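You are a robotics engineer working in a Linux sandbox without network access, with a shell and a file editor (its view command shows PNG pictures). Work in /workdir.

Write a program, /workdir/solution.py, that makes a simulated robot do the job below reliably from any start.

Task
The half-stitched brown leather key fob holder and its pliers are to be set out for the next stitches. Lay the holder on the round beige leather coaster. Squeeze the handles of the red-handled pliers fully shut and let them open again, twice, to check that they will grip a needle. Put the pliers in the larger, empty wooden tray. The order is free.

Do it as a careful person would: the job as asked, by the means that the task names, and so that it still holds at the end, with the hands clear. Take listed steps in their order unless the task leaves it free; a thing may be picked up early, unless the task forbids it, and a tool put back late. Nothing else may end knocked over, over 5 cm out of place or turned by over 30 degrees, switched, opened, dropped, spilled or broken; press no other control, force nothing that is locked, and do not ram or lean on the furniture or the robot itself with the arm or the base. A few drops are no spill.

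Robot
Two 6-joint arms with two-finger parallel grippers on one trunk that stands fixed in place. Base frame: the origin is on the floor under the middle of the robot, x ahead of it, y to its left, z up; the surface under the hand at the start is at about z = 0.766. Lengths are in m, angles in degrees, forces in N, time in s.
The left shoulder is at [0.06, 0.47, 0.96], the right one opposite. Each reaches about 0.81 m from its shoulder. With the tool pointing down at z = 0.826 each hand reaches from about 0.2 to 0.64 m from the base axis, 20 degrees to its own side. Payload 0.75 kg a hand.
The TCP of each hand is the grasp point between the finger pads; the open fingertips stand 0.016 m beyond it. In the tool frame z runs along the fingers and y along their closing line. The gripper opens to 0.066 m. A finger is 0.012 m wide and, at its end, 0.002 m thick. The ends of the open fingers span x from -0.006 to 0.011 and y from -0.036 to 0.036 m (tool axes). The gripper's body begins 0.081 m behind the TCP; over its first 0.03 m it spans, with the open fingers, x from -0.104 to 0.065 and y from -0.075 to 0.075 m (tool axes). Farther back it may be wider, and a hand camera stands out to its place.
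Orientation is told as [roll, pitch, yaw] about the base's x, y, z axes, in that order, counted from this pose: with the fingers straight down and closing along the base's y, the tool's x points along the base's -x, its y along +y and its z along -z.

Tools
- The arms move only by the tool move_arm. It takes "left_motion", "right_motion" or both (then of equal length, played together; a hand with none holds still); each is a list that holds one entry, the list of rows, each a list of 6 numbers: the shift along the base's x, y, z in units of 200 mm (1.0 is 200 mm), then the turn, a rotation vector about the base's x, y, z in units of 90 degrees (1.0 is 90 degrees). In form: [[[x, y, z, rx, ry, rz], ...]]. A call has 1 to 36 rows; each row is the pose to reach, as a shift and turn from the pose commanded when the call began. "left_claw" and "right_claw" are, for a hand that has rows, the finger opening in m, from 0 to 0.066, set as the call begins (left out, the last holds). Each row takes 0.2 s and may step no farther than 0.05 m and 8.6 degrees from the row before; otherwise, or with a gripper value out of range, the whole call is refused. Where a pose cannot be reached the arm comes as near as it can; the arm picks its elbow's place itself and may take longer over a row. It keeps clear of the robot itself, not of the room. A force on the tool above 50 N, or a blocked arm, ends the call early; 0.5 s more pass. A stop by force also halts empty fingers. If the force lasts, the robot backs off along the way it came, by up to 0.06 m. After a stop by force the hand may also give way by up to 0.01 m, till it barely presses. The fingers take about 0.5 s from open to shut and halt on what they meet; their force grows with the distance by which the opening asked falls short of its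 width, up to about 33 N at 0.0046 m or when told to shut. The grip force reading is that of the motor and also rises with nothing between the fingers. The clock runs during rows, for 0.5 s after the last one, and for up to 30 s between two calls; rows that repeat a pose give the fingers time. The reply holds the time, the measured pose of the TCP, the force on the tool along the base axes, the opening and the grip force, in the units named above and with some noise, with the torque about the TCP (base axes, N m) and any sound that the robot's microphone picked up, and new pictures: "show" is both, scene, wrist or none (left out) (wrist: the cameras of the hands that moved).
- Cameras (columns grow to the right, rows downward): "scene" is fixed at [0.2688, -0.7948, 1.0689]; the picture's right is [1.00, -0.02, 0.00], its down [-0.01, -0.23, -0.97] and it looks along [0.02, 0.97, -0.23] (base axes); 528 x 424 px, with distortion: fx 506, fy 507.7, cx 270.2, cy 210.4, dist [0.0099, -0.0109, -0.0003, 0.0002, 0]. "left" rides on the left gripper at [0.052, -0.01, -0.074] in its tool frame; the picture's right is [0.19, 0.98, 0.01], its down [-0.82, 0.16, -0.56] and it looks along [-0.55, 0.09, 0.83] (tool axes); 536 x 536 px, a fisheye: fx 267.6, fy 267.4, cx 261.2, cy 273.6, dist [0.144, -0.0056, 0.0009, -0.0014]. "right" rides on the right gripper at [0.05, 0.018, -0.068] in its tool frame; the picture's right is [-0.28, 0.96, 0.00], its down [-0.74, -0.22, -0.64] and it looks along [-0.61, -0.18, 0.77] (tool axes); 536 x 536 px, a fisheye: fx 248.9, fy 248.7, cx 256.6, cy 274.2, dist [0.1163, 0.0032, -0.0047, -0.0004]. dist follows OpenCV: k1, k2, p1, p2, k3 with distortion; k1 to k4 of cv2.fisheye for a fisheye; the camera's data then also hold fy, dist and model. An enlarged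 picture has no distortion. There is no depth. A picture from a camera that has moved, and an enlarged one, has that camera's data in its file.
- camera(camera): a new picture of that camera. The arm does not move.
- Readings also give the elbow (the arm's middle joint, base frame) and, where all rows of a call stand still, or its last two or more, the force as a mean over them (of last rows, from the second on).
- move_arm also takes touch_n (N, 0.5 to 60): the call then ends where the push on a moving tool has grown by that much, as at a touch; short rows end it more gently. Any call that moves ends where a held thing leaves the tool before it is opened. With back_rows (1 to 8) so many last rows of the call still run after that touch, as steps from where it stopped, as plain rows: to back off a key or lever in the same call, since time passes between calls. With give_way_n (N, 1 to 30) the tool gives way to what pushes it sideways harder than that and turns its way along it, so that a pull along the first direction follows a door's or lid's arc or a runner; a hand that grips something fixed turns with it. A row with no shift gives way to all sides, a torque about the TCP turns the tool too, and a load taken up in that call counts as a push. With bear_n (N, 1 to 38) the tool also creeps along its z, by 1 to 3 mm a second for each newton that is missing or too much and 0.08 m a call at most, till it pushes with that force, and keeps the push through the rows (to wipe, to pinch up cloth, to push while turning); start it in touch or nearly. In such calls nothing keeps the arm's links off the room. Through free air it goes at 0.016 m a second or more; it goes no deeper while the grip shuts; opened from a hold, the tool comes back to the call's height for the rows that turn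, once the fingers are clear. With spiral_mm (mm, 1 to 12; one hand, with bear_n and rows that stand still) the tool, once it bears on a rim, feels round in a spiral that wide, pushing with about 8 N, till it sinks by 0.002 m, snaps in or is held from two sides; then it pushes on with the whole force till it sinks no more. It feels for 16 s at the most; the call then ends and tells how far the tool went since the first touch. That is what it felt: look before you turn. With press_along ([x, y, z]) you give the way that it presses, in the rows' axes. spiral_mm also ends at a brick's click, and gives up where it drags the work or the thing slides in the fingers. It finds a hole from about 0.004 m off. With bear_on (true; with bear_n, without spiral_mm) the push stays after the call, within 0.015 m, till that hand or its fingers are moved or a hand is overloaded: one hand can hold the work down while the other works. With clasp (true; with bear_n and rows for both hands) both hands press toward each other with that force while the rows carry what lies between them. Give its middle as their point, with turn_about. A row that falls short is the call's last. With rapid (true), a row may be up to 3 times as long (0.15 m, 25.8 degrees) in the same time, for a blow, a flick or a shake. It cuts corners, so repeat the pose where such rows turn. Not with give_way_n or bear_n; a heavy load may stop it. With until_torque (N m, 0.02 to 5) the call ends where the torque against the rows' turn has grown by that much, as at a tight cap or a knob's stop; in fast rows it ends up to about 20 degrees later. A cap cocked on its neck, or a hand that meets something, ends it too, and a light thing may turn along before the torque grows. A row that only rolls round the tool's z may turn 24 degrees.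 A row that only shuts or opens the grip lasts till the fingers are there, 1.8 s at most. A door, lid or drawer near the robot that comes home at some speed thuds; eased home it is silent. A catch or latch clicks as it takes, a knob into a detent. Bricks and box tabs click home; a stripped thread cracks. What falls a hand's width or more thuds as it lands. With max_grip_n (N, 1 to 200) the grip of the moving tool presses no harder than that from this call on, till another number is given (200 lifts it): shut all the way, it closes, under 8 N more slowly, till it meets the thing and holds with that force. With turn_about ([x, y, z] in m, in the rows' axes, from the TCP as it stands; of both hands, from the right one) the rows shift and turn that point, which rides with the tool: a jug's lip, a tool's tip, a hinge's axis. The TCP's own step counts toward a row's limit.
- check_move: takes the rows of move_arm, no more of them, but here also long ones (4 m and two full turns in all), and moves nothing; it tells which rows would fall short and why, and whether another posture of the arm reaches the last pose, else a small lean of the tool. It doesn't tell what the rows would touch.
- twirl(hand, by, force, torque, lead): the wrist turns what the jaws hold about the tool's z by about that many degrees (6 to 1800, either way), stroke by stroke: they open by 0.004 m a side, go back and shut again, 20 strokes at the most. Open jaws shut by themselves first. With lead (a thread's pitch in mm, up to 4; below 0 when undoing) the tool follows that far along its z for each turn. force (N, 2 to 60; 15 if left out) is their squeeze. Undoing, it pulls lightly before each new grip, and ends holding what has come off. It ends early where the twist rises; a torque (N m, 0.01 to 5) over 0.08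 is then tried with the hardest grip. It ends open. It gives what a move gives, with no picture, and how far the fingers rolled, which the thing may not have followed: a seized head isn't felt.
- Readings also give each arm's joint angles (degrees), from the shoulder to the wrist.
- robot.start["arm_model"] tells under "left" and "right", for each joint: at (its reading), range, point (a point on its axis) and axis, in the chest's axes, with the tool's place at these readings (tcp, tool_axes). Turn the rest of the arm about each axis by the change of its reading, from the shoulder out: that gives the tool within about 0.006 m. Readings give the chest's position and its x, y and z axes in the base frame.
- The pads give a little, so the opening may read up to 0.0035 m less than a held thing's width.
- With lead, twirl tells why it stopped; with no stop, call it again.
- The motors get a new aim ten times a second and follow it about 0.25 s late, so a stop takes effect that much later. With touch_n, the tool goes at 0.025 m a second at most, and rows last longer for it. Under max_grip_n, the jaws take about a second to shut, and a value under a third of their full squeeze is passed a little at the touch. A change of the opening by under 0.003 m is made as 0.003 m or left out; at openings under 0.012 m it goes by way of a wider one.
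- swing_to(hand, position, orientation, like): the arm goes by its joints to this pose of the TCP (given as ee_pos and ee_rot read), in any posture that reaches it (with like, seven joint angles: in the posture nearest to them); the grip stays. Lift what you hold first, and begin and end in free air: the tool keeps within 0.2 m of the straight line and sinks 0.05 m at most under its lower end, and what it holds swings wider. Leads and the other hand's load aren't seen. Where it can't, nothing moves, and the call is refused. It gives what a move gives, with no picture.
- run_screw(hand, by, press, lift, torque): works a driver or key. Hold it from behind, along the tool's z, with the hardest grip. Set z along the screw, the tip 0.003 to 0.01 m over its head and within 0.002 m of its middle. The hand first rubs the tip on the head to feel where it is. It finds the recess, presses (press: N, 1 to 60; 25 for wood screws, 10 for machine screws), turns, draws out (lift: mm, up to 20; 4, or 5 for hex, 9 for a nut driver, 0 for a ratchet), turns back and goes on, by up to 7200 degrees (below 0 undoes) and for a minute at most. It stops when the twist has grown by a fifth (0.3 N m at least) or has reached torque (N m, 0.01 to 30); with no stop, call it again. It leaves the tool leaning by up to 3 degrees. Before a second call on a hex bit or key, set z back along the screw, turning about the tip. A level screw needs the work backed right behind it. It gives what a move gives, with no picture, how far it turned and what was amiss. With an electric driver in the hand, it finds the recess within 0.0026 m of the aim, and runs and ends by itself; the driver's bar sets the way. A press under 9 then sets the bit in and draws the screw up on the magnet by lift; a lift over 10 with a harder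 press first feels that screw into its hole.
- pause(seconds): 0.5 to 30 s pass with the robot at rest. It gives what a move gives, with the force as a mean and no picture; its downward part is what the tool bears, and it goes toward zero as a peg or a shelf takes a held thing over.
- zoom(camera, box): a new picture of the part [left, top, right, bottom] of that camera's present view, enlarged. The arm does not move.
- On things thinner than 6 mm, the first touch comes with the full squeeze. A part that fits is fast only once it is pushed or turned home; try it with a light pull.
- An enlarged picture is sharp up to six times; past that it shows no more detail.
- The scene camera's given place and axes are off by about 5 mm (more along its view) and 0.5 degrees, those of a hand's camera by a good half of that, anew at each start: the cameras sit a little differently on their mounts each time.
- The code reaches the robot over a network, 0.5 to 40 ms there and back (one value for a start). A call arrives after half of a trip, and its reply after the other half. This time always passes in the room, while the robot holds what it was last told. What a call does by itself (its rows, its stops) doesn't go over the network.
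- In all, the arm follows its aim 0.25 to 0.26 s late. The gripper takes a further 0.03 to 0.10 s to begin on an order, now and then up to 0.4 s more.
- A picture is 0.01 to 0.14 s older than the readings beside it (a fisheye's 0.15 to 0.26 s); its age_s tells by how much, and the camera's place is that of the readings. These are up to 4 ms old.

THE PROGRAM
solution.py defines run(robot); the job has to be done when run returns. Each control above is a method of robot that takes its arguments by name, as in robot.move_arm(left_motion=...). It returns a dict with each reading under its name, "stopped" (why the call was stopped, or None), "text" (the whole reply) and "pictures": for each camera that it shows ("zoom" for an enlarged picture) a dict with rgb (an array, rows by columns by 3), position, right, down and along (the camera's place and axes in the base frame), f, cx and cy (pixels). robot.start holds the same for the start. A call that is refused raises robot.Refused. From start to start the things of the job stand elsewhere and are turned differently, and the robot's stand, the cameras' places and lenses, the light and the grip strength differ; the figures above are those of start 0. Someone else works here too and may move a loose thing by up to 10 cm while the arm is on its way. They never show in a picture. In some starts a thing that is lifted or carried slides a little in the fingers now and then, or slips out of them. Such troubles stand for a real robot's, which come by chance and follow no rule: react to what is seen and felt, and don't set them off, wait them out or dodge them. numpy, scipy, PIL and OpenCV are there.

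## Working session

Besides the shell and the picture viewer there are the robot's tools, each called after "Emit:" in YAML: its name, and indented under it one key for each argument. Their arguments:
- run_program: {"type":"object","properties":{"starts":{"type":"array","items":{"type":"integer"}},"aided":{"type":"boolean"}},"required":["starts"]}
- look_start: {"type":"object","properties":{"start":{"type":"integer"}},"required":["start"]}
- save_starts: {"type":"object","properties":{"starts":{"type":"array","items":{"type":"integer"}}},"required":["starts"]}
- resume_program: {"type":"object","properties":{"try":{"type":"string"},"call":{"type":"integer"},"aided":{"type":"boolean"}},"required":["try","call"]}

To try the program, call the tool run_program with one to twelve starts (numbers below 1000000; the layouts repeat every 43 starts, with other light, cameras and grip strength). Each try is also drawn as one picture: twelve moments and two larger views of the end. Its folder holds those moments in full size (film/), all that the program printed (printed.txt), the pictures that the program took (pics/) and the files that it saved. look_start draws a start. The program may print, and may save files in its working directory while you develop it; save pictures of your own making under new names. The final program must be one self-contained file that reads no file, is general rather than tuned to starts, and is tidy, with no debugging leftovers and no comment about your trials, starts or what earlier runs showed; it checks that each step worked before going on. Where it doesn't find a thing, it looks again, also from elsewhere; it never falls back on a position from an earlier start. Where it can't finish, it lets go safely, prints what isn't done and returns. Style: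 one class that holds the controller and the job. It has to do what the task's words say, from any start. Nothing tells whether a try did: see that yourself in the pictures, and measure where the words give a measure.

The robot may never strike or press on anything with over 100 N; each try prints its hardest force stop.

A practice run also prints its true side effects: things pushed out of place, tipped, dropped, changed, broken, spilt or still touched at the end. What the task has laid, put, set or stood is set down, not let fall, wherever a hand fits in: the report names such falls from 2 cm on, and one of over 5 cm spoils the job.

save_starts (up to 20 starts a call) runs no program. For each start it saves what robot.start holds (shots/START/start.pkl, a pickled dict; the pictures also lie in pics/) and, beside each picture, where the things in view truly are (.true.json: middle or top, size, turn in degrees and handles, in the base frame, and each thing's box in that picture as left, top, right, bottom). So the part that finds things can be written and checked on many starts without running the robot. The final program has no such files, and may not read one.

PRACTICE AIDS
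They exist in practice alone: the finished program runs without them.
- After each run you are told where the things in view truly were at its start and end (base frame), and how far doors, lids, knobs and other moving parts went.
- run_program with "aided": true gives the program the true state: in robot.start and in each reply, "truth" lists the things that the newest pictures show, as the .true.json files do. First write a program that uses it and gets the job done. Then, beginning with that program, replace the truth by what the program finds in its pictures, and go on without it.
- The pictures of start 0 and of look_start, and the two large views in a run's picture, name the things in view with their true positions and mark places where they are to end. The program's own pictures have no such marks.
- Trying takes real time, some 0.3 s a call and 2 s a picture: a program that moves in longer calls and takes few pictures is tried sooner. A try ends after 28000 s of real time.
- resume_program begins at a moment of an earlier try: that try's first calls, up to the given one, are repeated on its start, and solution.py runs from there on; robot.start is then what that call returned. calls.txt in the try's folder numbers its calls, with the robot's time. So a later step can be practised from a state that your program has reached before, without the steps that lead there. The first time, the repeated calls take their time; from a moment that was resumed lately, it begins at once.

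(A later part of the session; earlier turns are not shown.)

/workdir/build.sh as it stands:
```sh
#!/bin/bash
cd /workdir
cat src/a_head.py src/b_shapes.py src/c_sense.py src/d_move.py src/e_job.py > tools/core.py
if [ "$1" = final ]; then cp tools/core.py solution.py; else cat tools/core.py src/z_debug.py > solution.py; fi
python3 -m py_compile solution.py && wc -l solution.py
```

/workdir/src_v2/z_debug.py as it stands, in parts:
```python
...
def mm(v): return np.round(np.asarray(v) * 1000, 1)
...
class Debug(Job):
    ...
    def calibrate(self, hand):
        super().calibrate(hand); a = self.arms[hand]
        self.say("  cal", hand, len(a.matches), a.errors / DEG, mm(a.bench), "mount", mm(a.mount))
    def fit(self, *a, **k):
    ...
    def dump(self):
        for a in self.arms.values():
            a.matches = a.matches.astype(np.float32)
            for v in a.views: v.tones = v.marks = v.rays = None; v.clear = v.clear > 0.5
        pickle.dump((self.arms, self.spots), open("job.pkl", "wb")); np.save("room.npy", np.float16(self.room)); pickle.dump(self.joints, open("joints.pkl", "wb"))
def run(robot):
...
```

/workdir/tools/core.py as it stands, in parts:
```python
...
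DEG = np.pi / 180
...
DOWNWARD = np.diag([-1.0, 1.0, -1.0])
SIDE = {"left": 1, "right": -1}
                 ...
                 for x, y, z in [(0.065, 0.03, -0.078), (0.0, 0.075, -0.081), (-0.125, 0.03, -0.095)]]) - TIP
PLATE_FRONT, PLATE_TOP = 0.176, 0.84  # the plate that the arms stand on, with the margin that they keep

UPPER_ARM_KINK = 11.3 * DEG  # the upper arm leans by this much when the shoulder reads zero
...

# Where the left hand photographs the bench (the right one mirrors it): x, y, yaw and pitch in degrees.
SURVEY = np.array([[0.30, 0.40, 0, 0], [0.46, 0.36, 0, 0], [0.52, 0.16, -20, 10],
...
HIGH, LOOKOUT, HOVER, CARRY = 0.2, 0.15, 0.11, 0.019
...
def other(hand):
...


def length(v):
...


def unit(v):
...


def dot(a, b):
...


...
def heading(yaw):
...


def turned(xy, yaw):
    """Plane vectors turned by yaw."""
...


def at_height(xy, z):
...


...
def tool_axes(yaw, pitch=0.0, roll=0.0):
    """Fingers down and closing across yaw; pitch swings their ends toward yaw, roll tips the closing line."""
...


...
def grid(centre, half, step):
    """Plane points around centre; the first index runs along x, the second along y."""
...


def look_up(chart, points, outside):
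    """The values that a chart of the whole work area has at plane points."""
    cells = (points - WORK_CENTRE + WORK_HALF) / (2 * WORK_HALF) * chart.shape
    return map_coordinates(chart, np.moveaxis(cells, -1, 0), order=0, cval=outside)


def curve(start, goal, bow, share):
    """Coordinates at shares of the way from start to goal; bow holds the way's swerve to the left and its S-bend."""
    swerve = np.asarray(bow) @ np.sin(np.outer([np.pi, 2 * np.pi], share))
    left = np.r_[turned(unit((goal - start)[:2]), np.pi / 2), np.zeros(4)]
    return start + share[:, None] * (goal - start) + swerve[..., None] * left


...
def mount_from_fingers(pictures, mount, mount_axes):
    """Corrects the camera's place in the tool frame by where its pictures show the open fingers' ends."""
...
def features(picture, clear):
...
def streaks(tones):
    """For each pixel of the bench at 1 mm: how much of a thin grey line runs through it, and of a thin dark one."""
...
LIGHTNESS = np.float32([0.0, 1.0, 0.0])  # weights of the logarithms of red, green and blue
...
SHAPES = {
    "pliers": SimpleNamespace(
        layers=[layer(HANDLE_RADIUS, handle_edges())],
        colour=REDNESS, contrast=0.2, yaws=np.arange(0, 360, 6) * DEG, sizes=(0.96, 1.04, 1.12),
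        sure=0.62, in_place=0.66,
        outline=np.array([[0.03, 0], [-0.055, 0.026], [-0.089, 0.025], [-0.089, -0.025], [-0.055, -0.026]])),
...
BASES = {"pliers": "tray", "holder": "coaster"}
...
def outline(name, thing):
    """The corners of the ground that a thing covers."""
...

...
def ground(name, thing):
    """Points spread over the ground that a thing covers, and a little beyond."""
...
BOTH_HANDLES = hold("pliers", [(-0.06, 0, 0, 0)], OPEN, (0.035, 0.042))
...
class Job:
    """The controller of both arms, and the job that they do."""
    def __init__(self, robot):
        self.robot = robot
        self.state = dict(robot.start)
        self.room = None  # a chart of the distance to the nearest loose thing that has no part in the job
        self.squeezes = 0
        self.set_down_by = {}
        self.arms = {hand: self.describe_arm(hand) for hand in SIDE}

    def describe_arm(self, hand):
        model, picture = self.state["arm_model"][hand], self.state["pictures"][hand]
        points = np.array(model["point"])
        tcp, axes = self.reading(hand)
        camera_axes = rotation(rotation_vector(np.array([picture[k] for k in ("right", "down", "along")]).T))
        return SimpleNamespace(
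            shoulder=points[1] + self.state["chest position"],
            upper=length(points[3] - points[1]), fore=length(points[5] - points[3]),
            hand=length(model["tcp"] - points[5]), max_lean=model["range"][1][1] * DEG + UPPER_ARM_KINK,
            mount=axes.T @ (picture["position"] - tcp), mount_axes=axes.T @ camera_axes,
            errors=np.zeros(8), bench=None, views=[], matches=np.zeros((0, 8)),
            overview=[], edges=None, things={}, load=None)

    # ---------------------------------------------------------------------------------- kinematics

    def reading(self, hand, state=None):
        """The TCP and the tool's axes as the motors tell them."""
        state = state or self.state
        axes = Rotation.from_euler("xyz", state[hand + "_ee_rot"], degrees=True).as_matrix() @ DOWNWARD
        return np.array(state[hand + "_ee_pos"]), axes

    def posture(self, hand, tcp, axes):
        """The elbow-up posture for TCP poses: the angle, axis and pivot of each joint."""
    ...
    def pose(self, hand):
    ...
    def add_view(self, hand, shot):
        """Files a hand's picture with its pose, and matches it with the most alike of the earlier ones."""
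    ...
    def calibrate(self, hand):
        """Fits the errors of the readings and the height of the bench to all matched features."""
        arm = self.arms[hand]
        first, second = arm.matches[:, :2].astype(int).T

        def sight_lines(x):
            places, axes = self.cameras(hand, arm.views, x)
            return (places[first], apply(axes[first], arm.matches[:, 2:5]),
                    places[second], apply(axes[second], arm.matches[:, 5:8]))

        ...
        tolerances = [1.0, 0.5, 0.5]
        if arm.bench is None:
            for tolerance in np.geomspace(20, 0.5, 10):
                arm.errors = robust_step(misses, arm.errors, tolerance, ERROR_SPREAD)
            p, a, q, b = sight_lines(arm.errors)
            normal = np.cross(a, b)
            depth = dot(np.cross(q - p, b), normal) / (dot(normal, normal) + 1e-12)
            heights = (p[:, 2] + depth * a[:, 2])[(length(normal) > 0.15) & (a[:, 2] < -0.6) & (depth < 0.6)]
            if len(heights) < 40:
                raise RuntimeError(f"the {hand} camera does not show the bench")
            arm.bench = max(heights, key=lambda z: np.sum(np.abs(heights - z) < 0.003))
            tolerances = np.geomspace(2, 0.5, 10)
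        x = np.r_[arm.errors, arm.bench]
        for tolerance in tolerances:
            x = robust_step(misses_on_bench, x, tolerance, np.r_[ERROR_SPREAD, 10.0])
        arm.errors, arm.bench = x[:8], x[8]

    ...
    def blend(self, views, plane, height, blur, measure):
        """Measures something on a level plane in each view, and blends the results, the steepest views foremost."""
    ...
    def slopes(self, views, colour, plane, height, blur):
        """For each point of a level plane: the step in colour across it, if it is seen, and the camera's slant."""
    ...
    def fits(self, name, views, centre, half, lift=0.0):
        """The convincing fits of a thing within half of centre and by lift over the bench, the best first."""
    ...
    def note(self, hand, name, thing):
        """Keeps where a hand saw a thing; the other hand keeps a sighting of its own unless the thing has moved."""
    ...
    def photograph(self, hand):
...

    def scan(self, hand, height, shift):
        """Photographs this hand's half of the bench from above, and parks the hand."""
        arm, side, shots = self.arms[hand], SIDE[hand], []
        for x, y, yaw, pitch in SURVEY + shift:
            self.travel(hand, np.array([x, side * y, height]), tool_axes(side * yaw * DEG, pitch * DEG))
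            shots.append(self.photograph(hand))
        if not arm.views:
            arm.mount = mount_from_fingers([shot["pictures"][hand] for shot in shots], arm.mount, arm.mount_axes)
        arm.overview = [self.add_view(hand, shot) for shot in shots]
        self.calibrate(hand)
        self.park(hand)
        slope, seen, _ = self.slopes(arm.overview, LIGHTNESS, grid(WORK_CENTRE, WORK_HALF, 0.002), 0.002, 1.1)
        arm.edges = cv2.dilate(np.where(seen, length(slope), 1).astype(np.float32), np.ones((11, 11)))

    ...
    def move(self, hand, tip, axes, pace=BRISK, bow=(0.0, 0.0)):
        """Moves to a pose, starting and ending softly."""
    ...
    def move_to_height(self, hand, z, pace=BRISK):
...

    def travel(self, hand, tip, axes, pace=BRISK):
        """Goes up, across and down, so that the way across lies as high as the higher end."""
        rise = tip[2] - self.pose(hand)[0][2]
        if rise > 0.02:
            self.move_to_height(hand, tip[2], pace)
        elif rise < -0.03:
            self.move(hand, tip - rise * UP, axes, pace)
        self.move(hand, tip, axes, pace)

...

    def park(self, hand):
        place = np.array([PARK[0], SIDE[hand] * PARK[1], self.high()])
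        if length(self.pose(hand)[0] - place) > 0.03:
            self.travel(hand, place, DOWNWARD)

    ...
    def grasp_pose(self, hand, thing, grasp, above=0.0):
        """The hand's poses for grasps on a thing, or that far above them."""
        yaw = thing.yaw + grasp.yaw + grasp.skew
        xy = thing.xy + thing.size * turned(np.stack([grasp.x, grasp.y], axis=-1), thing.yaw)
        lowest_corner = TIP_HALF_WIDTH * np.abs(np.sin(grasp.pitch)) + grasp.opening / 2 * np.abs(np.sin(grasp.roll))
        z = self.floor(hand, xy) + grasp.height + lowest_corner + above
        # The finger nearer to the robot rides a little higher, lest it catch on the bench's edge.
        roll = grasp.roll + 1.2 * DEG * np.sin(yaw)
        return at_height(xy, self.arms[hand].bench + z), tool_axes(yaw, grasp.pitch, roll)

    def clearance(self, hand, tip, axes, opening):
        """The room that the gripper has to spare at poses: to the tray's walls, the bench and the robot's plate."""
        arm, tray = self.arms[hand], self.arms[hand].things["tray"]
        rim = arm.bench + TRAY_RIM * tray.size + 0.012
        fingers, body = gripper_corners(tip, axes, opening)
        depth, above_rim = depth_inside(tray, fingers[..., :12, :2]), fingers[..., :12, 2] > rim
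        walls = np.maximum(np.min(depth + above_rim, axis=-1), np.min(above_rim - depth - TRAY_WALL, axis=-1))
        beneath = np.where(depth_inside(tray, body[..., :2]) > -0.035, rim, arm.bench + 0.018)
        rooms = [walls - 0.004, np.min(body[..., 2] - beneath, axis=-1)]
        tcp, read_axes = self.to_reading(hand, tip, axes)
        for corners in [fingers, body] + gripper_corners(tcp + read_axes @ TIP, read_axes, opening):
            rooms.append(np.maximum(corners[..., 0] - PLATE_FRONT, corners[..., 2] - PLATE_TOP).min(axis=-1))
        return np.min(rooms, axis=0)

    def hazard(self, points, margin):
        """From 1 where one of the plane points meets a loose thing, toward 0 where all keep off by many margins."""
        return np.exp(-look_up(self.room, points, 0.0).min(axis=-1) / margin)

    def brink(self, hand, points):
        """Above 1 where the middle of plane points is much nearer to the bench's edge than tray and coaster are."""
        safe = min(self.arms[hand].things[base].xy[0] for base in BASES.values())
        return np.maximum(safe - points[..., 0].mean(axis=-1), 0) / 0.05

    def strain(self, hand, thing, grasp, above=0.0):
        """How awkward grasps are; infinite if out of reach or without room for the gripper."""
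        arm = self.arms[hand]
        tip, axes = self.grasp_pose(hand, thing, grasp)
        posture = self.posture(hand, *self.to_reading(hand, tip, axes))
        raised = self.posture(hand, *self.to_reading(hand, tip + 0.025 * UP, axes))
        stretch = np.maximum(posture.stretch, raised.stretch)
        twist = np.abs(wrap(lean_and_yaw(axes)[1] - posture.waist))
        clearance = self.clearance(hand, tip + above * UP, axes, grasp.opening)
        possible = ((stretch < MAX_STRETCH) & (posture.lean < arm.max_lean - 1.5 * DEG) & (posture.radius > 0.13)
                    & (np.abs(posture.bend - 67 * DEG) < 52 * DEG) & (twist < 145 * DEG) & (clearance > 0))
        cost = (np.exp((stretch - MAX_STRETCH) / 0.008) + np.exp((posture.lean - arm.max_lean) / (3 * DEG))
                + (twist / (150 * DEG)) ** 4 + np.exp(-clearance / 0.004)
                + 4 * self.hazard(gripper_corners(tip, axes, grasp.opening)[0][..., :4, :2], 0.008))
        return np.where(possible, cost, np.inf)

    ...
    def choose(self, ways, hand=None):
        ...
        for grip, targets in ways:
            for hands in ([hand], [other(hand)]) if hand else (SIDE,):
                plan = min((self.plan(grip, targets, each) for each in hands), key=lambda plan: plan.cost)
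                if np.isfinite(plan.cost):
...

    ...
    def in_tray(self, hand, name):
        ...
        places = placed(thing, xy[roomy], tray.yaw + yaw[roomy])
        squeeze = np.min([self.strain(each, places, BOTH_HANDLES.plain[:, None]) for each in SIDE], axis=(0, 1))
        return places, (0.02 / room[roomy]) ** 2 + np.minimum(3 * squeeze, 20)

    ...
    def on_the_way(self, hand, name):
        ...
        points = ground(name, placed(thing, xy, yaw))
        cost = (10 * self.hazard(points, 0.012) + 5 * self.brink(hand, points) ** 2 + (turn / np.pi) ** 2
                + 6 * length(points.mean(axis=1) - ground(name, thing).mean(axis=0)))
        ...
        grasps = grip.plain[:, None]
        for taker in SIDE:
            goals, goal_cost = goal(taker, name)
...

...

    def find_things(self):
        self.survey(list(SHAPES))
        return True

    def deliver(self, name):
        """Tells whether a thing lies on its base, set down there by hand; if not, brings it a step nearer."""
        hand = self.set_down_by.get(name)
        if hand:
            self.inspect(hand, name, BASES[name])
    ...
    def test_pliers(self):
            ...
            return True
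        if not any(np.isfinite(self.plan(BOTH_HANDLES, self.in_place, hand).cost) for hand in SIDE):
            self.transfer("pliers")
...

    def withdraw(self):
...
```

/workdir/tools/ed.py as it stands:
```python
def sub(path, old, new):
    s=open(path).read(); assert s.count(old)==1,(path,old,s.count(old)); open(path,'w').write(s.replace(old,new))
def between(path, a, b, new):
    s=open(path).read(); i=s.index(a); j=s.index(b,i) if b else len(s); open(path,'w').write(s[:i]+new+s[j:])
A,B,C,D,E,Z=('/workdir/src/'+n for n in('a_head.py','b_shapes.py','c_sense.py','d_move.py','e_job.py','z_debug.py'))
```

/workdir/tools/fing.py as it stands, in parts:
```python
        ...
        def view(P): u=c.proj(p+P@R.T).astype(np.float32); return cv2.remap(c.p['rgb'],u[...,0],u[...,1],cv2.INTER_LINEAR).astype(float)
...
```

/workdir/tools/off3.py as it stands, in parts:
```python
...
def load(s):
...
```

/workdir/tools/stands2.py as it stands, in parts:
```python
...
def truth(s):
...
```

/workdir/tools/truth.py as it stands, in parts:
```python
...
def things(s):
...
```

```bash
cd /workdir && python3 - <<'EOF'
import sys; sys.path.insert(0,"tools")
from ed import *
sub(A, '''PLATE_FRONT, PLATE_TOP = 0.176, 0.84  # the plate that the arms stand on, with the margin that they keep
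''', '''PLATE_CORNER, PLATE_TOP = (0.176, 0.606), 0.84  # of the plate that the arms stand on, with the margin that they keep
''')
between(A, "# Where the left hand photographs", "PARK = ", '''# The bearings of the sectors that make up the left arm's reach; the right arm mirrors them.
SECTORS = np.array([-38, 12, 62, 112]) * DEG
# From where a sector is photographed: the distance from the shoulder, the bearing and yaw within it, and the pitch.
SURVEY = np.array([[0.25, 22, 38, 0], [0.415, 23, 38, 0], [0.555, 4, 18, 10],
                   [0.564, -15, 3, 15], [0.475, -22, 38, -5], [0.355, -2, 58, -5]]) * [1, DEG, DEG, DEG]
''')
between(A, "def look_up(", "def curve(", "")

sub(C, '''        self.room = None  # a chart of the distance to the nearest loose thing that has no part in the job
        self.squeezes = 0
        self.set_down_by = {}
        self.arms = {hand: self.describe_arm(hand) for hand in SIDE}
''', '''        self.arms = {hand: self.describe_arm(hand) for hand in SIDE}
        self.focus = self.locate_work()
        distance = {hand: length(self.focus - arm.shoulder[:2]) for hand, arm in self.arms.items()}
        nearer, farther = sorted(distance, key=distance.get)
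        self.hands = [nearer, farther] if distance[farther] < 0.95 else [nearer]  # those that take part
        self.area = None  # the centre and half the size of the part of the bench that was searched
        self.room = None  # a chart of the distance to the nearest loose thing that has no part in the job
        self.front = None  # a line that lies safely on the bench, along its near edge
        self.squeezes = 0
        self.set_down_by = {}
''')
sub(C, '''            overview=[], edges=None, things={}, load=None)
''', '''            overview=[], edges=None, things={}, load=None)

    def locate_work(self):
        """Roughly where the work lies: on the scene camera's line of sight, as far out as the hands wait."""
        scene = self.state["pictures"]["scene"]
        origin, sight = np.array(scene["position"][:2]), unit(np.array(scene["along"][:2]))
        depths = [dot(self.reading(hand)[0][:2] - origin, sight) for hand in SIDE]
        return origin + sight * np.clip(0.8, min(depths), max(depths))
''')
between(C, "    def scan(self, hand", None, '''    def scan(self, hand, sector, shift):
        """Photographs a sector of a hand's reach from above, keeping off the tall things at the back of the bench."""
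        arm, side, height, shots = self.arms[hand], SIDE[hand], self.high(), []
        for radius, bearing, yaw, pitch in SURVEY + shift:
            xy = arm.shoulder[:2] + (radius if sector < 0 else min(radius, 0.45)) * heading(side * (sector + bearing))
            self.travel(hand, at_height(xy, height), tool_axes(side * (sector + yaw), pitch))
            shots.append(self.photograph(hand))
        if not arm.views:
            arm.mount = mount_from_fingers([shot["pictures"][hand] for shot in shots], arm.mount, arm.mount_axes)
        arm.overview += [self.add_view(hand, shot) for shot in shots]
        self.calibrate(hand)

    def sweep(self, extent, shift):
        """Scans with each hand its sector nearest to the work and all others within extent of it."""
        self.withdraw()
        for hand in self.hands:
            arm = self.arms[hand]
            arm.overview = []
            distances = length(arm.shoulder[:2] + 0.4 * heading(SIDE[hand] * SECTORS) - self.focus)
            for k in np.argsort(distances)[:max(1, np.sum(distances < extent))]:
                self.scan(hand, SECTORS[k], shift)
            self.park(hand)
        self.hands = [hand for hand in self.hands if self.arms[hand].bench is not None] or self.hands
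        places = np.array([view.tcp[:2] for hand in self.hands for view in self.arms[hand].overview])
        self.area = (places.min(axis=0) + places.max(axis=0)) / 2, np.ptp(places, axis=0) / 2 + 0.28

    def survey(self, names):
        """Searches the bench for these things, if need be again from other places and farther afield."""
        for extent, shift in ((0.36, [0, 0, 0, 0]), (0.52, [0, -7, -30, -5]), (0.7, [-0.01, 6, 25, 10])):
            self.sweep(extent, np.multiply(shift, [1, DEG, DEG, DEG]))
            if self.arms[self.hands[0]].bench is not None:
                self.chart_edges()
                names = [name for name in names if not self.discover(name)]
            if not names:
                self.chart_room()
                return
        raise LookupError("not found: " + ", ".join(names))

    def discover(self, name):
        """Notes the best sightings of a thing in the pictures of a sweep, and tells whether there are any."""
        sightings = [(self.merit(hand, name, thing), hand, thing) for hand in self.hands
                     for thing in self.fits(name, self.arms[hand].overview, *self.area)]
        sightings = sorted((s for s in sightings if s[0] >= SHAPES[name].sure), key=lambda s: s[0])
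        for _, hand, thing in sightings:
            self.note(hand, name, thing)
        return bool(sightings)

    def merit(self, hand, name, thing):
        """The score of a sighting, less the edges inside a thing that should be plain and empty."""
        if name not in BASES.values():
            return thing.score
        inside = (ground(name, thing) + thing.xy) / 2
        return thing.score - max(np.median(self.look_up(self.arms[hand].edges, inside, 1.0)) - 0.1, 0)

    def look_up(self, chart, points, outside):
        """The values that a chart of the searched area has at plane points."""
        centre, half = self.area
        cells = (points - centre + half) / (2 * half) * chart.shape
        return map_coordinates(chart, np.moveaxis(cells, -1, 0), order=0, cval=outside)

    def chart_edges(self):
        """Charts for each hand the strongest step in lightness around each point of the bench."""
        for arm in map(self.arms.get, self.hands):
            slope, seen, _ = self.slopes(arm.overview, LIGHTNESS, grid(*self.area, 0.002), 0.002, 1.1)
            arm.edges = cv2.dilate(np.where(seen, length(slope), 1).astype(np.float32), np.ones((11, 11)))

    def chart_room(self):
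        """Charts the needles and other loose things by the grey lines that they make on the wood; threads are dark."""
        plane = grid(*self.area, 0.001)
        bare = np.ones(plane.shape[:2], bool)
        for arm in map(self.arms.get, self.hands):
            values, seen = self.blend(arm.overview, plane, 0.0005, 6.0, lambda tones, _: streaks(tones))
            (grey, dark), (usual_grey, usual_dark) = np.moveaxis(values, -1, 0), np.percentile(values[seen], 40, axis=0)
            marks = np.uint8((grey > 2.5 * usual_grey + 0.005) & (dark - usual_dark < 5.5 * grey))
            for name, thing in arm.things.items():
                corners = np.int32((outline(name, thing) - plane[0, 0])[:, ::-1] * 1000)
                cv2.polylines(cv2.fillConvexPoly(marks, corners, 0), [corners], True, 0, 20)
            _, labels, stats, _ = cv2.connectedComponentsWithStats(marks)
            bare &= (labels == 0) | (stats[labels, cv2.CC_STAT_AREA] < 40)
        self.room = 0.001 * cv2.distanceTransform(np.uint8(bare), cv2.DIST_L2, 5)
''')
sub(C, '''            if len(heights) < 40:
                raise RuntimeError(f"the {hand} camera does not show the bench")
''', '''            if len(heights) < 40:
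                arm.errors = np.zeros(8)
                return
''')
sub(C, '''"""Fits the errors of the readings and the height of the bench to all matched features."""''',
 '''"""Fits the errors of the readings and the height of the bench to all matched features, once they show it."""''')

between(D, "    def travel(", "    def park(", '''    def travel(self, hand, tip, axes):
        """Goes up, across and down; the way across lies as high as the higher end and bends round the shoulder."""
        start = self.pose(hand)[0]
        turn = self.posture(hand, tip, DOWNWARD).waist - self.posture(hand, start, DOWNWARD).waist
        if tip[2] > start[2] + 0.02:
            self.move_to_height(hand, tip[2])
        height = start[2] if tip[2] < start[2] - 0.03 else tip[2]
        self.move(hand, at_height(tip[:2], height), axes, bow=(-0.03 * turn * abs(turn), 0.0))
        if height > tip[2]:
            self.move(hand, tip, axes)

    def high(self):
        """A height at which the tips are clear of all that stands on the bench."""
        bench = self.arms[self.hands[0]].bench
        return bench + HIGH if bench else min(self.robot.start[hand + "_ee_pos"][2] for hand in SIDE) + 0.025

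''')

sub(E, '''        roll = grasp.roll + 1.2 * DEG * np.sin(yaw)
''', '''        roll = grasp.roll + 1.2 * DEG * np.sin(yaw - self.front.inward)
''')
sub(E, '''            rooms.append(np.maximum(corners[..., 0] - PLATE_FRONT, corners[..., 2] - PLATE_TOP).min(axis=-1))
''', '''            beside = (corners[..., :2] * [1, SIDE[hand]] - PLATE_CORNER) @ heading(np.arange(3) * 45 * DEG).T
            rooms.append(np.maximum(beside, corners[..., 2:] - PLATE_TOP).min(axis=-2).max(axis=-1))
''')
between(E, "    def brink(", "    def strain(", '''    def brink(self, points):
        """Above 1 where the middle of plane points is much nearer to the bench's edge than tray and coaster are."""
        return np.maximum((self.front.xy - points.mean(axis=-2)) @ heading(self.front.inward), 0) / 0.06

''')
s=open(E).read()
s=s.replace("self.brink(hand, points)","self.brink(points)").replace("np.exp(-look_up(","np.exp(-self.look_up(")
open(E,"w").write(s)
sub(E, '''            for hands in ([hand], [other(hand)]) if hand else (SIDE,):
''', '''            for hands in ([hand], self.hands) if hand else (self.hands,):
''')
sub(E, '''        squeeze = np.min([self.strain(each, places, BOTH_HANDLES.plain[:, None]) for each in SIDE], axis=(0, 1))
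''', '''        squeeze = np.min([self.strain(each, places, BOTH_HANDLES.plain[:, None]) for each in self.hands], axis=(0, 1))
''')
sub(E, "        for taker in SIDE:", "        for taker in self.hands:")
sub(E, "self.in_place, hand).cost) for hand in SIDE):", "self.in_place, hand).cost) for hand in self.hands):")
sub(E, '''    def find_things(self):
        self.survey(list(SHAPES))
        return True
''', '''    def find_things(self):
        """Finds all four things, and takes the line from the tray to the coaster for the front of the bench."""
        self.survey(list(SHAPES))
        tray, coaster = (self.arms[self.hands[0]].things[name].xy for name in ("tray", "coaster"))
        normal = turned(coaster - tray, np.pi / 2)
        self.front = SimpleNamespace(xy=tray, inward=np.arctan2(*(normal * dot(normal, tray))[::-1]))
        return True
''')
sub(Z, "mm(a.bench), \"mount\"", "mm(a.bench or 0), \"mount\"")
sub(Z, '''pickle.dump((self.arms, self.spots), open("job.pkl", "wb"));''', '''pickle.dump((self.arms, self.spots), open("job.pkl", "wb")); pickle.dump((self.hands, self.area, self.front, self.focus), open("area.pkl", "wb"));''')
EOF
grep -n "travel(" src/*.py | head -20; ./build.sh; cat tools/dbg.py; cat tools/offplan.py; cat tools/offroute.py
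```

```text
src/c_sense.py:301:            self.travel(hand, middle - at_height(0.04 * heading(yaw), 0.0), tool_axes(yaw))
src/c_sense.py:313:            self.travel(hand, at_height(xy, height), tool_axes(side * (sector + yaw), pitch))
src/d_move.py:70:    def travel(self, hand, tip, axes):
src/d_move.py:89:            self.travel(hand, place, DOWNWARD)
src/e_job.py:171:                self.travel(hand, tip, axes)
1347 solution.py
import sys,pickle; sys.path.insert(0,'/workdir/tools')
from off3 import *
def loadrun(d):
    arms,spots=pickle.load(open(f'/workdir/runs/{d}/job.pkl','rb')); J=Job.__new__(Job); J.arms=arms
    for a in arms.values():
        for v in a.views: v.tones=np.log(v.picture['rgb']+np.float32(10)); v.clear=v.clear.astype(np.float32)
    return J,spots
def show(J,sp,half=None,px=400,thing=None):
    a=J.arms[sp['hand']]; a.errors=sp['errors']; a.bench=sp['bench']; t=thing or sp['thing']; sh=SHAPES[sp['name']]; V=[a.views[k] for k in sp['views']]
    half=half or {'tray':0.15,'pliers':0.11}.get(sp['name'],0.08); step=2*half/px; part=sh.layers[0]
    im=mosaic(J,V,t.xy,half,step,t.lift+part.z*t.size); im=(255*(im/255.)**0.7).astype(np.uint8)
    overlay(im,t.size*turned(part.edges[:,:2],t.yaw),half,step,(0,255,0) if sp['ok'] else (0,128,255))
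    return im,f"{sp['n']} {sp['name']} {sp['hand']} n{len(V)} {t.score:.2f} s{t.size:.2f}"
if __name__=='__main__':
    name=sys.argv[1]; ims=[]
    for d in sys.argv[2:]:
        d,*n=d.split(':'); J,S=loadrun(d)
        for sp in S:
            if name in(sp['name'],'all') and (not n or str(sp['n']) in n[0].split(',')):
                im,l=show(J,sp); ims.append((im,d+' '+l))
    sheet(ims,'/workdir/view/a.png',4,(400,400))
import sys,time,pickle,json; sys.path.insert(0,'/workdir/tools')
from off1 import *
from truth import things
def alltall(s):
    o={}
    for c in ('scene','left','right'):
        for t in json.load(open(f'/workdir/shots/{s}/pics/000_{c}.true.json'))['things']:
            if t['name'] in('lid','clamp jaw','clamp screw'): o[t['name']+str(t['centre'])]=t
    return list(o.values())
def job(s):
    d=pickle.load(open(f'shots/{s}/start.pkl','rb')); T=things(s); J=Job(SimpleNamespace(start=d))
    for a in J.arms.values():
        a.bench=T[NAMES['holder']]['foot_top_z'][0]
        for n in NAMES:
            xy,yaw,sz=truth_of(T,n); a.things[n]=SimpleNamespace(xy=xy,yaw=np.float64(yaw),size=sz,lift=0.0)
    J.room=np.ones((660,1080))
    return J
def clearance(J,hand,pose,tall):
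    arm=J.arms[hand]; tip,ax=pose; p=J.posture(hand,tip-ax@TIP,ax); w=tip-ax@TIP-arm.hand*ax[:,2]
    e=arm.shoulder+arm.upper*np.r_[np.sin(p.lean)*heading(p.waist),np.cos(p.lean)]
    t=np.linspace(0,1,30)[:,None]; P=np.r_[arm.shoulder+t*(e-arm.shoulder),e+t*(w-e),w+t*(tip-w)]; H=tip+BODY@ax.T; best=1
    for o in tall:
        c=np.array(o['centre']); top=c[2]+(0.01 if o['name']=='lid' else 0.035)
        for Q,r in ((P,0.035),(H,0.0)):
            best=min(best,(np.hypot(np.maximum(length(Q[:,:2]-c[:2])-0.025,0),np.maximum(Q[:,2]-top,0))-r).min())
    return round(best*1000)
if __name__=='__main__':
  for s in range(20):
    J=job(s); o=[]; t=time.time(); tall=alltall(s)
    for name,ways in (('pliers',J.ways('pliers')),('pliers',[(BOTH_HANDLES,J.in_place)]),('holder',J.ways('holder'))):
      for k in range(3):
        try: p=J.choose(ways)
        except LookupError: o.append('NONE'); break
        th=J.arms[p.hand].things[name]
        cl=min(clearance(J,p.hand,J.grasp_pose(p.hand,x,g),tall) for x,g in ((th,p.grasp),(p.place,squared_up(p.grasp))))
        o.append(f"{name[0]}:{p.hand[0]} {np.round(np.r_[p.grasp.x*1000*DEG,p.grasp.yaw,p.grasp.skew,p.grasp.pitch,p.grasp.roll]/DEG).astype(int).tolist()} c{p.cost:.1f} turn{wrap(p.place.yaw-th.yaw)/DEG:.0f} cl{cl}")
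        for a in J.arms.values(): a.things[name]=p.place
        if p.targets!=J.on_the_way: break
        o[-1]+=f' RELAY {length(p.place.xy-th.xy):.2f}'
    print(s,' | '.join(o).replace(', ',','),round(time.time()-t,1))
import sys,time; sys.path.insert(0,'/workdir/tools')
from dbg import *
ims=[]
for d in sys.argv[1:]:
    J,S=loadrun(d); J.squeezes=0
    for a in J.arms.values(): a.things={}; a.overview=a.views[:6]; a.load=None
    for sp in sorted([s for s in S if s['ok'] and s['n']==S[0]['n']],key=lambda s:s['thing'].score): J.note(sp['hand'],sp['name'],sp['thing'])
    t=time.time(); J.chart_room(); t1=time.time()-t
    im=mosaic(J,J.arms['left'].overview+J.arms['right'].overview,WORK_CENTRE,WORK_HALF,0.001,0.001)[::-1,::-1].copy()
    im[J.room==0]=(255,0,0)
    px=lambda p:np.int32((p-WORK_CENTRE+WORK_HALF)[...,::-1]*1000)
    for name in ('pliers','holder'):
        for k in range(3):
            p=J.choose(J.ways(name)); a=J.arms[p.hand]; o=a.things[name]
            a.load=SimpleNamespace(name=name,grasp=squared_up(p.grasp),origin=o); pose=J.grasp_pose(p.hand,o,p.grasp); J.pose=lambda h:pose
            t=time.time(); bow,ow=J.route(p.hand,p.place); print(d,name,p.hand,bow,ow,round(t1,1),round(time.time()-t,2))
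            path=curve(J.coordinates(p.hand,*pose),J.coordinates(p.hand,*J.grasp_pose(p.hand,p.place,a.load.grasp)),bow,np.linspace(0,1,7))
            O=outline(name,J.load_at(p.hand,path[:,:3],path[:,5])); cv2.polylines(im,list(px(O)),True,(0,255,255) if name=='holder' else (0,0,255),1)
            a.load=None
            for b in J.arms.values(): b.things[name]=p.place
            if p.targets!=J.on_the_way: break
    c=px((J.arms['left'].things['tray'].xy+J.arms['left'].things['coaster'].xy)/2)[0]; c=np.clip(c,330,750)
    ims.append((np.ascontiguousarray(im[:660,c-330:c+330][::-1,::-1]),d))
sheet(ims,'/workdir/view/a.png',3,(520,520))
```

```bash
cd /workdir && python3 - <<'EOF'
import sys; sys.path.insert(0,"tools")
from ed import *
sub(E, '''        normal = turned(coaster - tray, np.pi / 2)
        self.front = SimpleNamespace(xy=tray, inward=np.arctan2(*(normal * dot(normal, tray))[::-1]))
''', '''        middle, normal = (tray + coaster) / 2, turned(coaster - tray, np.pi / 2)
        away = middle - np.clip(middle, self.arms["right"].shoulder[:2], self.arms["left"].shoulder[:2])
        self.front = SimpleNamespace(xy=middle, inward=np.arctan2(*(normal * dot(normal, away))[::-1]))
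''')
sub(D, '''        bench = self.arms[self.hands[0]].bench
        return bench + HIGH if bench else min(self.robot.start[hand + "_ee_pos"][2] for hand in SIDE) + 0.025
''', '''        bench = self.arms[self.hands[0]].bench
        return bench + HIGH if bench is not None else self.robot.start[self.hands[0] + "_ee_pos"][2] + 0.025
''')
EOF
./build.sh; python3 - <<'EOF'
import sys,pickle; sys.path.insert(0,"tools")
from core import *
from stands2 import truth
for s in range(30):
    J=Job(SimpleNamespace(start=pickle.load(open(f"shots/{s}/start.pkl","rb")))); T=truth(s)
    X=np.array([T[k]["centre"][:2] for k in ("leather coaster blank","finished work tray")]).mean(0)
    print(s,J.focus,X,[(h[0],length(J.arms[h].shoulder[:2] + 0.4 * heading(SIDE[h] * SECTORS) - J.focus)) for h in J.hands])
EOF
```

```text
1348 solution.py
0 [0.29 0.01] [0.4  0.04] [('l', array([0.24, 0.57, 0.82, 0.92])), ('r', array([0.25, 0.58, 0.83, 0.93]))]
1 [0.44 0.09] [0.49 0.16] [('l', array([0.15, 0.46, 0.76, 0.92])), ('r', array([0.32, 0.65, 0.94, 1.07]))]
2 [ 0.35 -0.07] [ 0.38 -0.02] [('r', array([0.16, 0.5 , 0.76, 0.89])), ('l', array([0.29, 0.63, 0.9 , 1.01]))]
3 [ 0.3  -0.14] [ 0.39 -0.05] [('r', array([0.11, 0.44, 0.69, 0.8 ])), ('l', array([0.37, 0.71, 0.96, 1.05]))]
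4 [ 0.31 -0.11] [ 0.38 -0.11] [('r', array([0.13, 0.47, 0.72, 0.84])), ('l', array([0.34, 0.68, 0.93, 1.03]))]
5 [0.42 0.08] [0.44 0.11] [('l', array([0.15, 0.48, 0.77, 0.92])), ('r', array([0.3 , 0.63, 0.92, 1.05]))]
6 [ 0.29 -0.01] [ 0.36 -0.01] [('r', array([0.23, 0.57, 0.81, 0.91])), ('l', array([0.25, 0.59, 0.83, 0.93]))]
7 [ 0.27 -0.  ] [ 0.32 -0.02] [('r', array([0.25, 0.58, 0.82, 0.91])), ('l', array([0.25, 0.59, 0.83, 0.91]))]
8 [0.34 0.02] [0.4  0.02] [('l', array([0.2 , 0.54, 0.8 , 0.92])), ('r', array([0.25, 0.59, 0.85, 0.97]))]
9 [ 0.33 -0.1 ] [ 0.31 -0.1 ] [('r', array([0.13, 0.47, 0.73, 0.85])), ('l', array([0.33, 0.67, 0.93, 1.03]))]
10 [ 0.42 -0.21] [ 0.41 -0.16] [('r', array([0.05, 0.35, 0.64, 0.82])), ('l', array([0.43, 0.76, 1.04, 1.17]))]
11 [ 0.28 -0.16] [ 0.28 -0.11] [('r', array([0.12, 0.43, 0.67, 0.77])), ('l', array([0.39, 0.73, 0.98, 1.06]))]
12 [ 0.28 -0.04] [ 0.39 -0.11] [('r', array([0.2 , 0.54, 0.78, 0.88])), ('l', array([0.28, 0.62, 0.87, 0.96]))]
13 [ 0.35 -0.19] [ 0.35 -0.14] [('r', array([0.04, 0.38, 0.64, 0.79])), ('l', array([0.41, 0.75, 1.02, 1.12]))]
14 [0.33 0.  ] [ 0.41 -0.05] [('l', array([0.22, 0.56, 0.82, 0.93])), ('r', array([0.23, 0.57, 0.83, 0.94]))]
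15 [0.33 0.01] [0.32 0.01] [('l', array([0.22, 0.56, 0.82, 0.94])), ('r', array([0.23, 0.57, 0.83, 0.95]))]
16 [0.26 0.07] [0.34 0.03] [('l', array([0.19, 0.52, 0.75, 0.85])), ('r', array([0.31, 0.65, 0.89, 0.98]))]
17 [ 0.26 -0.06] [ 0.32 -0.14] [('r', array([0.2 , 0.53, 0.77, 0.86])), ('l', array([0.3 , 0.64, 0.88, 0.96]))]
18 [ 0.28 -0.12] [ 0.32 -0.06] [('r', array([0.14, 0.47, 0.7 , 0.81])), ('l', array([0.36, 0.69, 0.94, 1.03]))]
19 [0.33 0.01] [0.38 0.01] [('l', array([0.22, 0.56, 0.82, 0.93])), ('r', array([0.23, 0.57, 0.83, 0.94]))]
20 [0.31 0.08] [0.4  0.13] [('l', array([0.15, 0.49, 0.74, 0.86])), ('r', array([0.31, 0.65, 0.91, 1.01]))]
21 [ 0.35 -0.13] [ 0.31 -0.05] [('r', array([0.1 , 0.44, 0.7 , 0.84])), ('l', array([0.35, 0.69, 0.96, 1.06]))]
22 [0.39 0.06] [ 0.38 -0.01] [('l', array([0.17, 0.5 , 0.78, 0.92])), ('r', array([0.28, 0.61, 0.89, 1.02]))]
23 [ 0.33 -0.16] [ 0.38 -0.14] [('r', array([0.08, 0.42, 0.67, 0.8 ])), ('l', array([0.38, 0.72, 0.98, 1.08]))]
24 [ 0.33 -0.11] [ 0.36 -0.04] [('r', array([0.12, 0.46, 0.72, 0.85])), ('l', array([0.33, 0.67, 0.93, 1.04]))]
25 [0.2 0.6] [0.25 0.74] [('l', array([0.42, 0.26, 0.23, 0.37]))]
26 [0.34 0.16] [ 0.3  -0.01] [('l', array([0.07, 0.41, 0.67, 0.8 ])), ('r', array([0.39, 0.72, 0.99, 1.09]))]
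27 [ 0.34 -0.12] [ 0.33 -0.01] [('r', array([0.11, 0.44, 0.7 , 0.84])), ('l', array([0.35, 0.69, 0.95, 1.06]))]
28 [ 0.34 -0.46] [ 0.32 -0.56] [('r', array([0.24, 0.14, 0.38, 0.58]))]
29 [ 0.25 -0.11] [ 0.31 -0.17] [('r', array([0.17, 0.49, 0.72, 0.81])), ('l', array([0.35, 0.69, 0.93, 1.01]))]
```

Emit:
run_program:
  starts: [25,28]
  aided: true

```text
start 25: the program ran to its end; ended at 322 s after 161 calls; force stops 0; side effects: none; picture: runs/025_start25/film.png
truly, at the start (base frame, m): leather key fob holder middle [0.203, 0.994, 0.775], turned -63.0 degrees; leather coaster blank middle [0.06, 0.747, 0.766], turned 125.0 degrees; pliers handle middle [0.23, 0.708, 0.769], turned to 11.0 degrees (shut 11.0, open 0.0); needle-nose pliers middle [0.222, 0.731, 0.768], turned 179.0 degrees; finished work tray middle [0.439, 0.725, 0.776], turned 36.0 degrees; spare harness needle middle [0.078, 0.866, 0.764], turned 33.0 degrees; lid middle [-0.122, 0.797, 0.885], turned -160.0 degrees; saddle tan dye bottle middle [-0.122, 0.797, 0.827], turned -160.0 degrees; clamp screw middle [-0.085, 0.987, 0.845], turned to 0.0 degrees (shut 0.0, open 720.0); opened needle packet middle [-0.013, 0.971, 0.765], its own corners [[-0.046, 0.938, 0.764], [0.022, 0.941, 0.764], [0.02, 1.003, 0.764], [-0.048, 1.001, 0.764]], 100% lying open; bone folder middle [0.064, 1.001, 0.767], turned 60.0 degrees; spare harness needle middle [0.134, 0.979, 0.764], turned -47.0 degrees; car key fob lock button middle [0.216, 0.983, 0.779], slid to -0.0 (shut 0.0, open 0.001); car key fob middle [0.202, 0.996, 0.773], turned -63.0 degrees; waxed thread middle [0.27, 0.921, 0.765]; clamp jaw middle [-0.159, 0.995, 0.846], slid to 0.0 (shut 0.0, open 0.008)
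truly, at the end (base frame, m): leather key fob holder middle [0.065, 0.746, 0.779], turned -66.0 degrees; leather coaster blank middle [0.063, 0.749, 0.766], turned 126.0 degrees; pliers handle middle [0.427, 0.734, 0.774], turned to 11.0 degrees (shut 11.0, open 0.0); needle-nose pliers middle [0.449, 0.722, 0.774], turned 42.0 degrees; finished work tray middle [0.438, 0.729, 0.776], turned 36.0 degrees; car key fob lock button middle [0.078, 0.735, 0.783], slid to -0.0 (shut 0.0, open 0.001); car key fob unlock button middle [0.066, 0.729, 0.783], slid to -0.0 (shut 0.0, open 0.001); thread tail middle [0.11, 0.763, 0.768]; car key fob middle [0.065, 0.748, 0.776], turned -66.0 degrees
truly, parts that move: pliers handle turns from 11 (shut) to 0 (open) degrees: 11 at the start, -0 to 11 on the way, 11 at the end; clamp screw turns from 0 (shut) to 720 (open) degrees: 0 at the start, 0 to 0 on the way, 0 at the end; car key fob lock button slides from 0 (shut) to 1 (open) mm: -0 at the start, -0 to -0 on the way, -0 at the end; clamp jaw slides from 0 (shut) to 8 (open) mm: 0 at the start, 0 to 0 on the way, 0 at the end; car key fob unlock button slides from 0 (shut) to 1 (open) mm: -0 at the start, -0 to -0 on the way, -0 at the end; thread burner button slides from 0 (shut) to 2 (open) mm: -0 at the start, -0 to -0 on the way, -0 at the end
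Trouble: slip
Trouble: slip
calls 161 cpu 54

start 28: the program ran to its end; ended at 326 s after 154 calls; force stops 0; side effects: none; picture: runs/025_start28/film.png
truly, at the start (base frame, m): leather key fob holder middle [0.543, -0.486, 0.769], turned -150.0 degrees; leather coaster blank middle [0.362, -0.326, 0.76], turned 113.0 degrees; pliers handle middle [0.288, -0.445, 0.763], turned to 11.0 degrees (shut 11.0, open 0.0); needle-nose pliers middle [0.273, -0.426, 0.763], turned -160.0 degrees; finished work tray middle [0.269, -0.799, 0.77], turned 176.0 degrees; clamp jaw middle [0.525, -0.13, 0.839], slid to 0.0 (shut 0.0, open 0.007); clamp screw middle [0.521, -0.202, 0.838], turned to 0.0 degrees (shut 0.0, open 720.0); leather offcut middle [0.568, -0.053, 0.76], turned 57.0 degrees; waxed thread middle [0.489, -0.548, 0.759]; leather offcut middle [0.592, -0.065, 0.76], turned -15.0 degrees; opened needle packet middle [0.509, -0.274, 0.759], its own corners [[0.475, -0.243, 0.759], [0.481, -0.311, 0.759], [0.543, -0.305, 0.759], [0.536, -0.238, 0.759]], 100% lying open; bone folder middle [0.543, -0.348, 0.761], turned -27.0 degrees; punching pad middle [0.592, 0.125, 0.789], turned -95.0 degrees; granite slab middle [0.592, 0.125, 0.772], turned -92.0 degrees; thread burner middle [0.505, -0.682, 0.766], turned -26.0 degrees; thread burner button middle [0.516, -0.687, 0.775], slid to -0.0 (shut 0.0, open 0.002)
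truly, at the end (base frame, m): leather key fob holder middle [0.36, -0.332, 0.773], turned -163.0 degrees; leather coaster blank middle [0.365, -0.326, 0.76], turned 114.0 degrees; pliers handle middle [0.272, -0.809, 0.769], turned to 11.0 degrees (shut 11.0, open 0.0); needle-nose pliers middle [0.263, -0.787, 0.768], turned -177.0 degrees; finished work tray middle [0.269, -0.799, 0.77], turned 176.0 degrees; car key fob lock button middle [0.347, -0.343, 0.777], slid to -0.0 (shut 0.0, open 0.001); car key fob unlock button middle [0.343, -0.331, 0.777], slid to -0.0 (shut 0.0, open 0.001); car key fob middle [0.361, -0.332, 0.77], turned -163.0 degrees; waxed thread middle [0.434, -0.49, 0.76]; waxed thread middle [0.497, -0.465, 0.764]; bone folder middle [0.543, -0.348, 0.761], turned -27.0 degrees; opened needle packet middle [0.509, -0.274, 0.759], its own corners [[0.475, -0.243, 0.759], [0.481, -0.311, 0.759], [0.543, -0.305, 0.759], [0.536, -0.238, 0.759]], 100% lying open; clamp screw middle [0.521, -0.202, 0.838], turned to 0.0 degrees (shut 0.0, open 720.0); thread burner middle [0.505, -0.682, 0.766], turned -26.0 degrees; clamp jaw middle [0.525, -0.13, 0.839], slid to 0.0 (shut 0.0, open 0.007); thread burner button middle [0.516, -0.687, 0.775], slid to -0.0 (shut 0.0, open 0.002)
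truly, parts that move: pliers handle turns from 11 (shut) to 0 (open) degrees: 11 at the start, -0 to 11 on the way, 11 at the end; clamp jaw slides from 0 (shut) to 7 (open) mm: 0 at the start, 0 to 0 on the way, 0 at the end; clamp screw turns from 0 (shut) to 720 (open) degrees: 0 at the start, 0 to 0 on the way, 0 at the end; thread burner button slides from 0 (shut) to 2 (open) mm: -0 at the start, -0 to -0 on the way, -0 at the end; car key fob unlock button slides from 0 (shut) to 1 (open) mm: -0 at the start, -0 to -0 on the way, -0 at the end; car key fob lock button slides from 0 (shut) to 1 (open) mm: -0 at the start, -0 to -0 on the way, -0 at the end; red key loop ring turns from -140 (shut) to 140 (open) degrees: -0 at the start, -0 to -0 on the way, -0 at the end; red key loop rivet slides from 0 (shut) to 2 (open) mm: 0 at the start, 0 to 0 on the way, 0 at the end
calls 154 cpu 67
```

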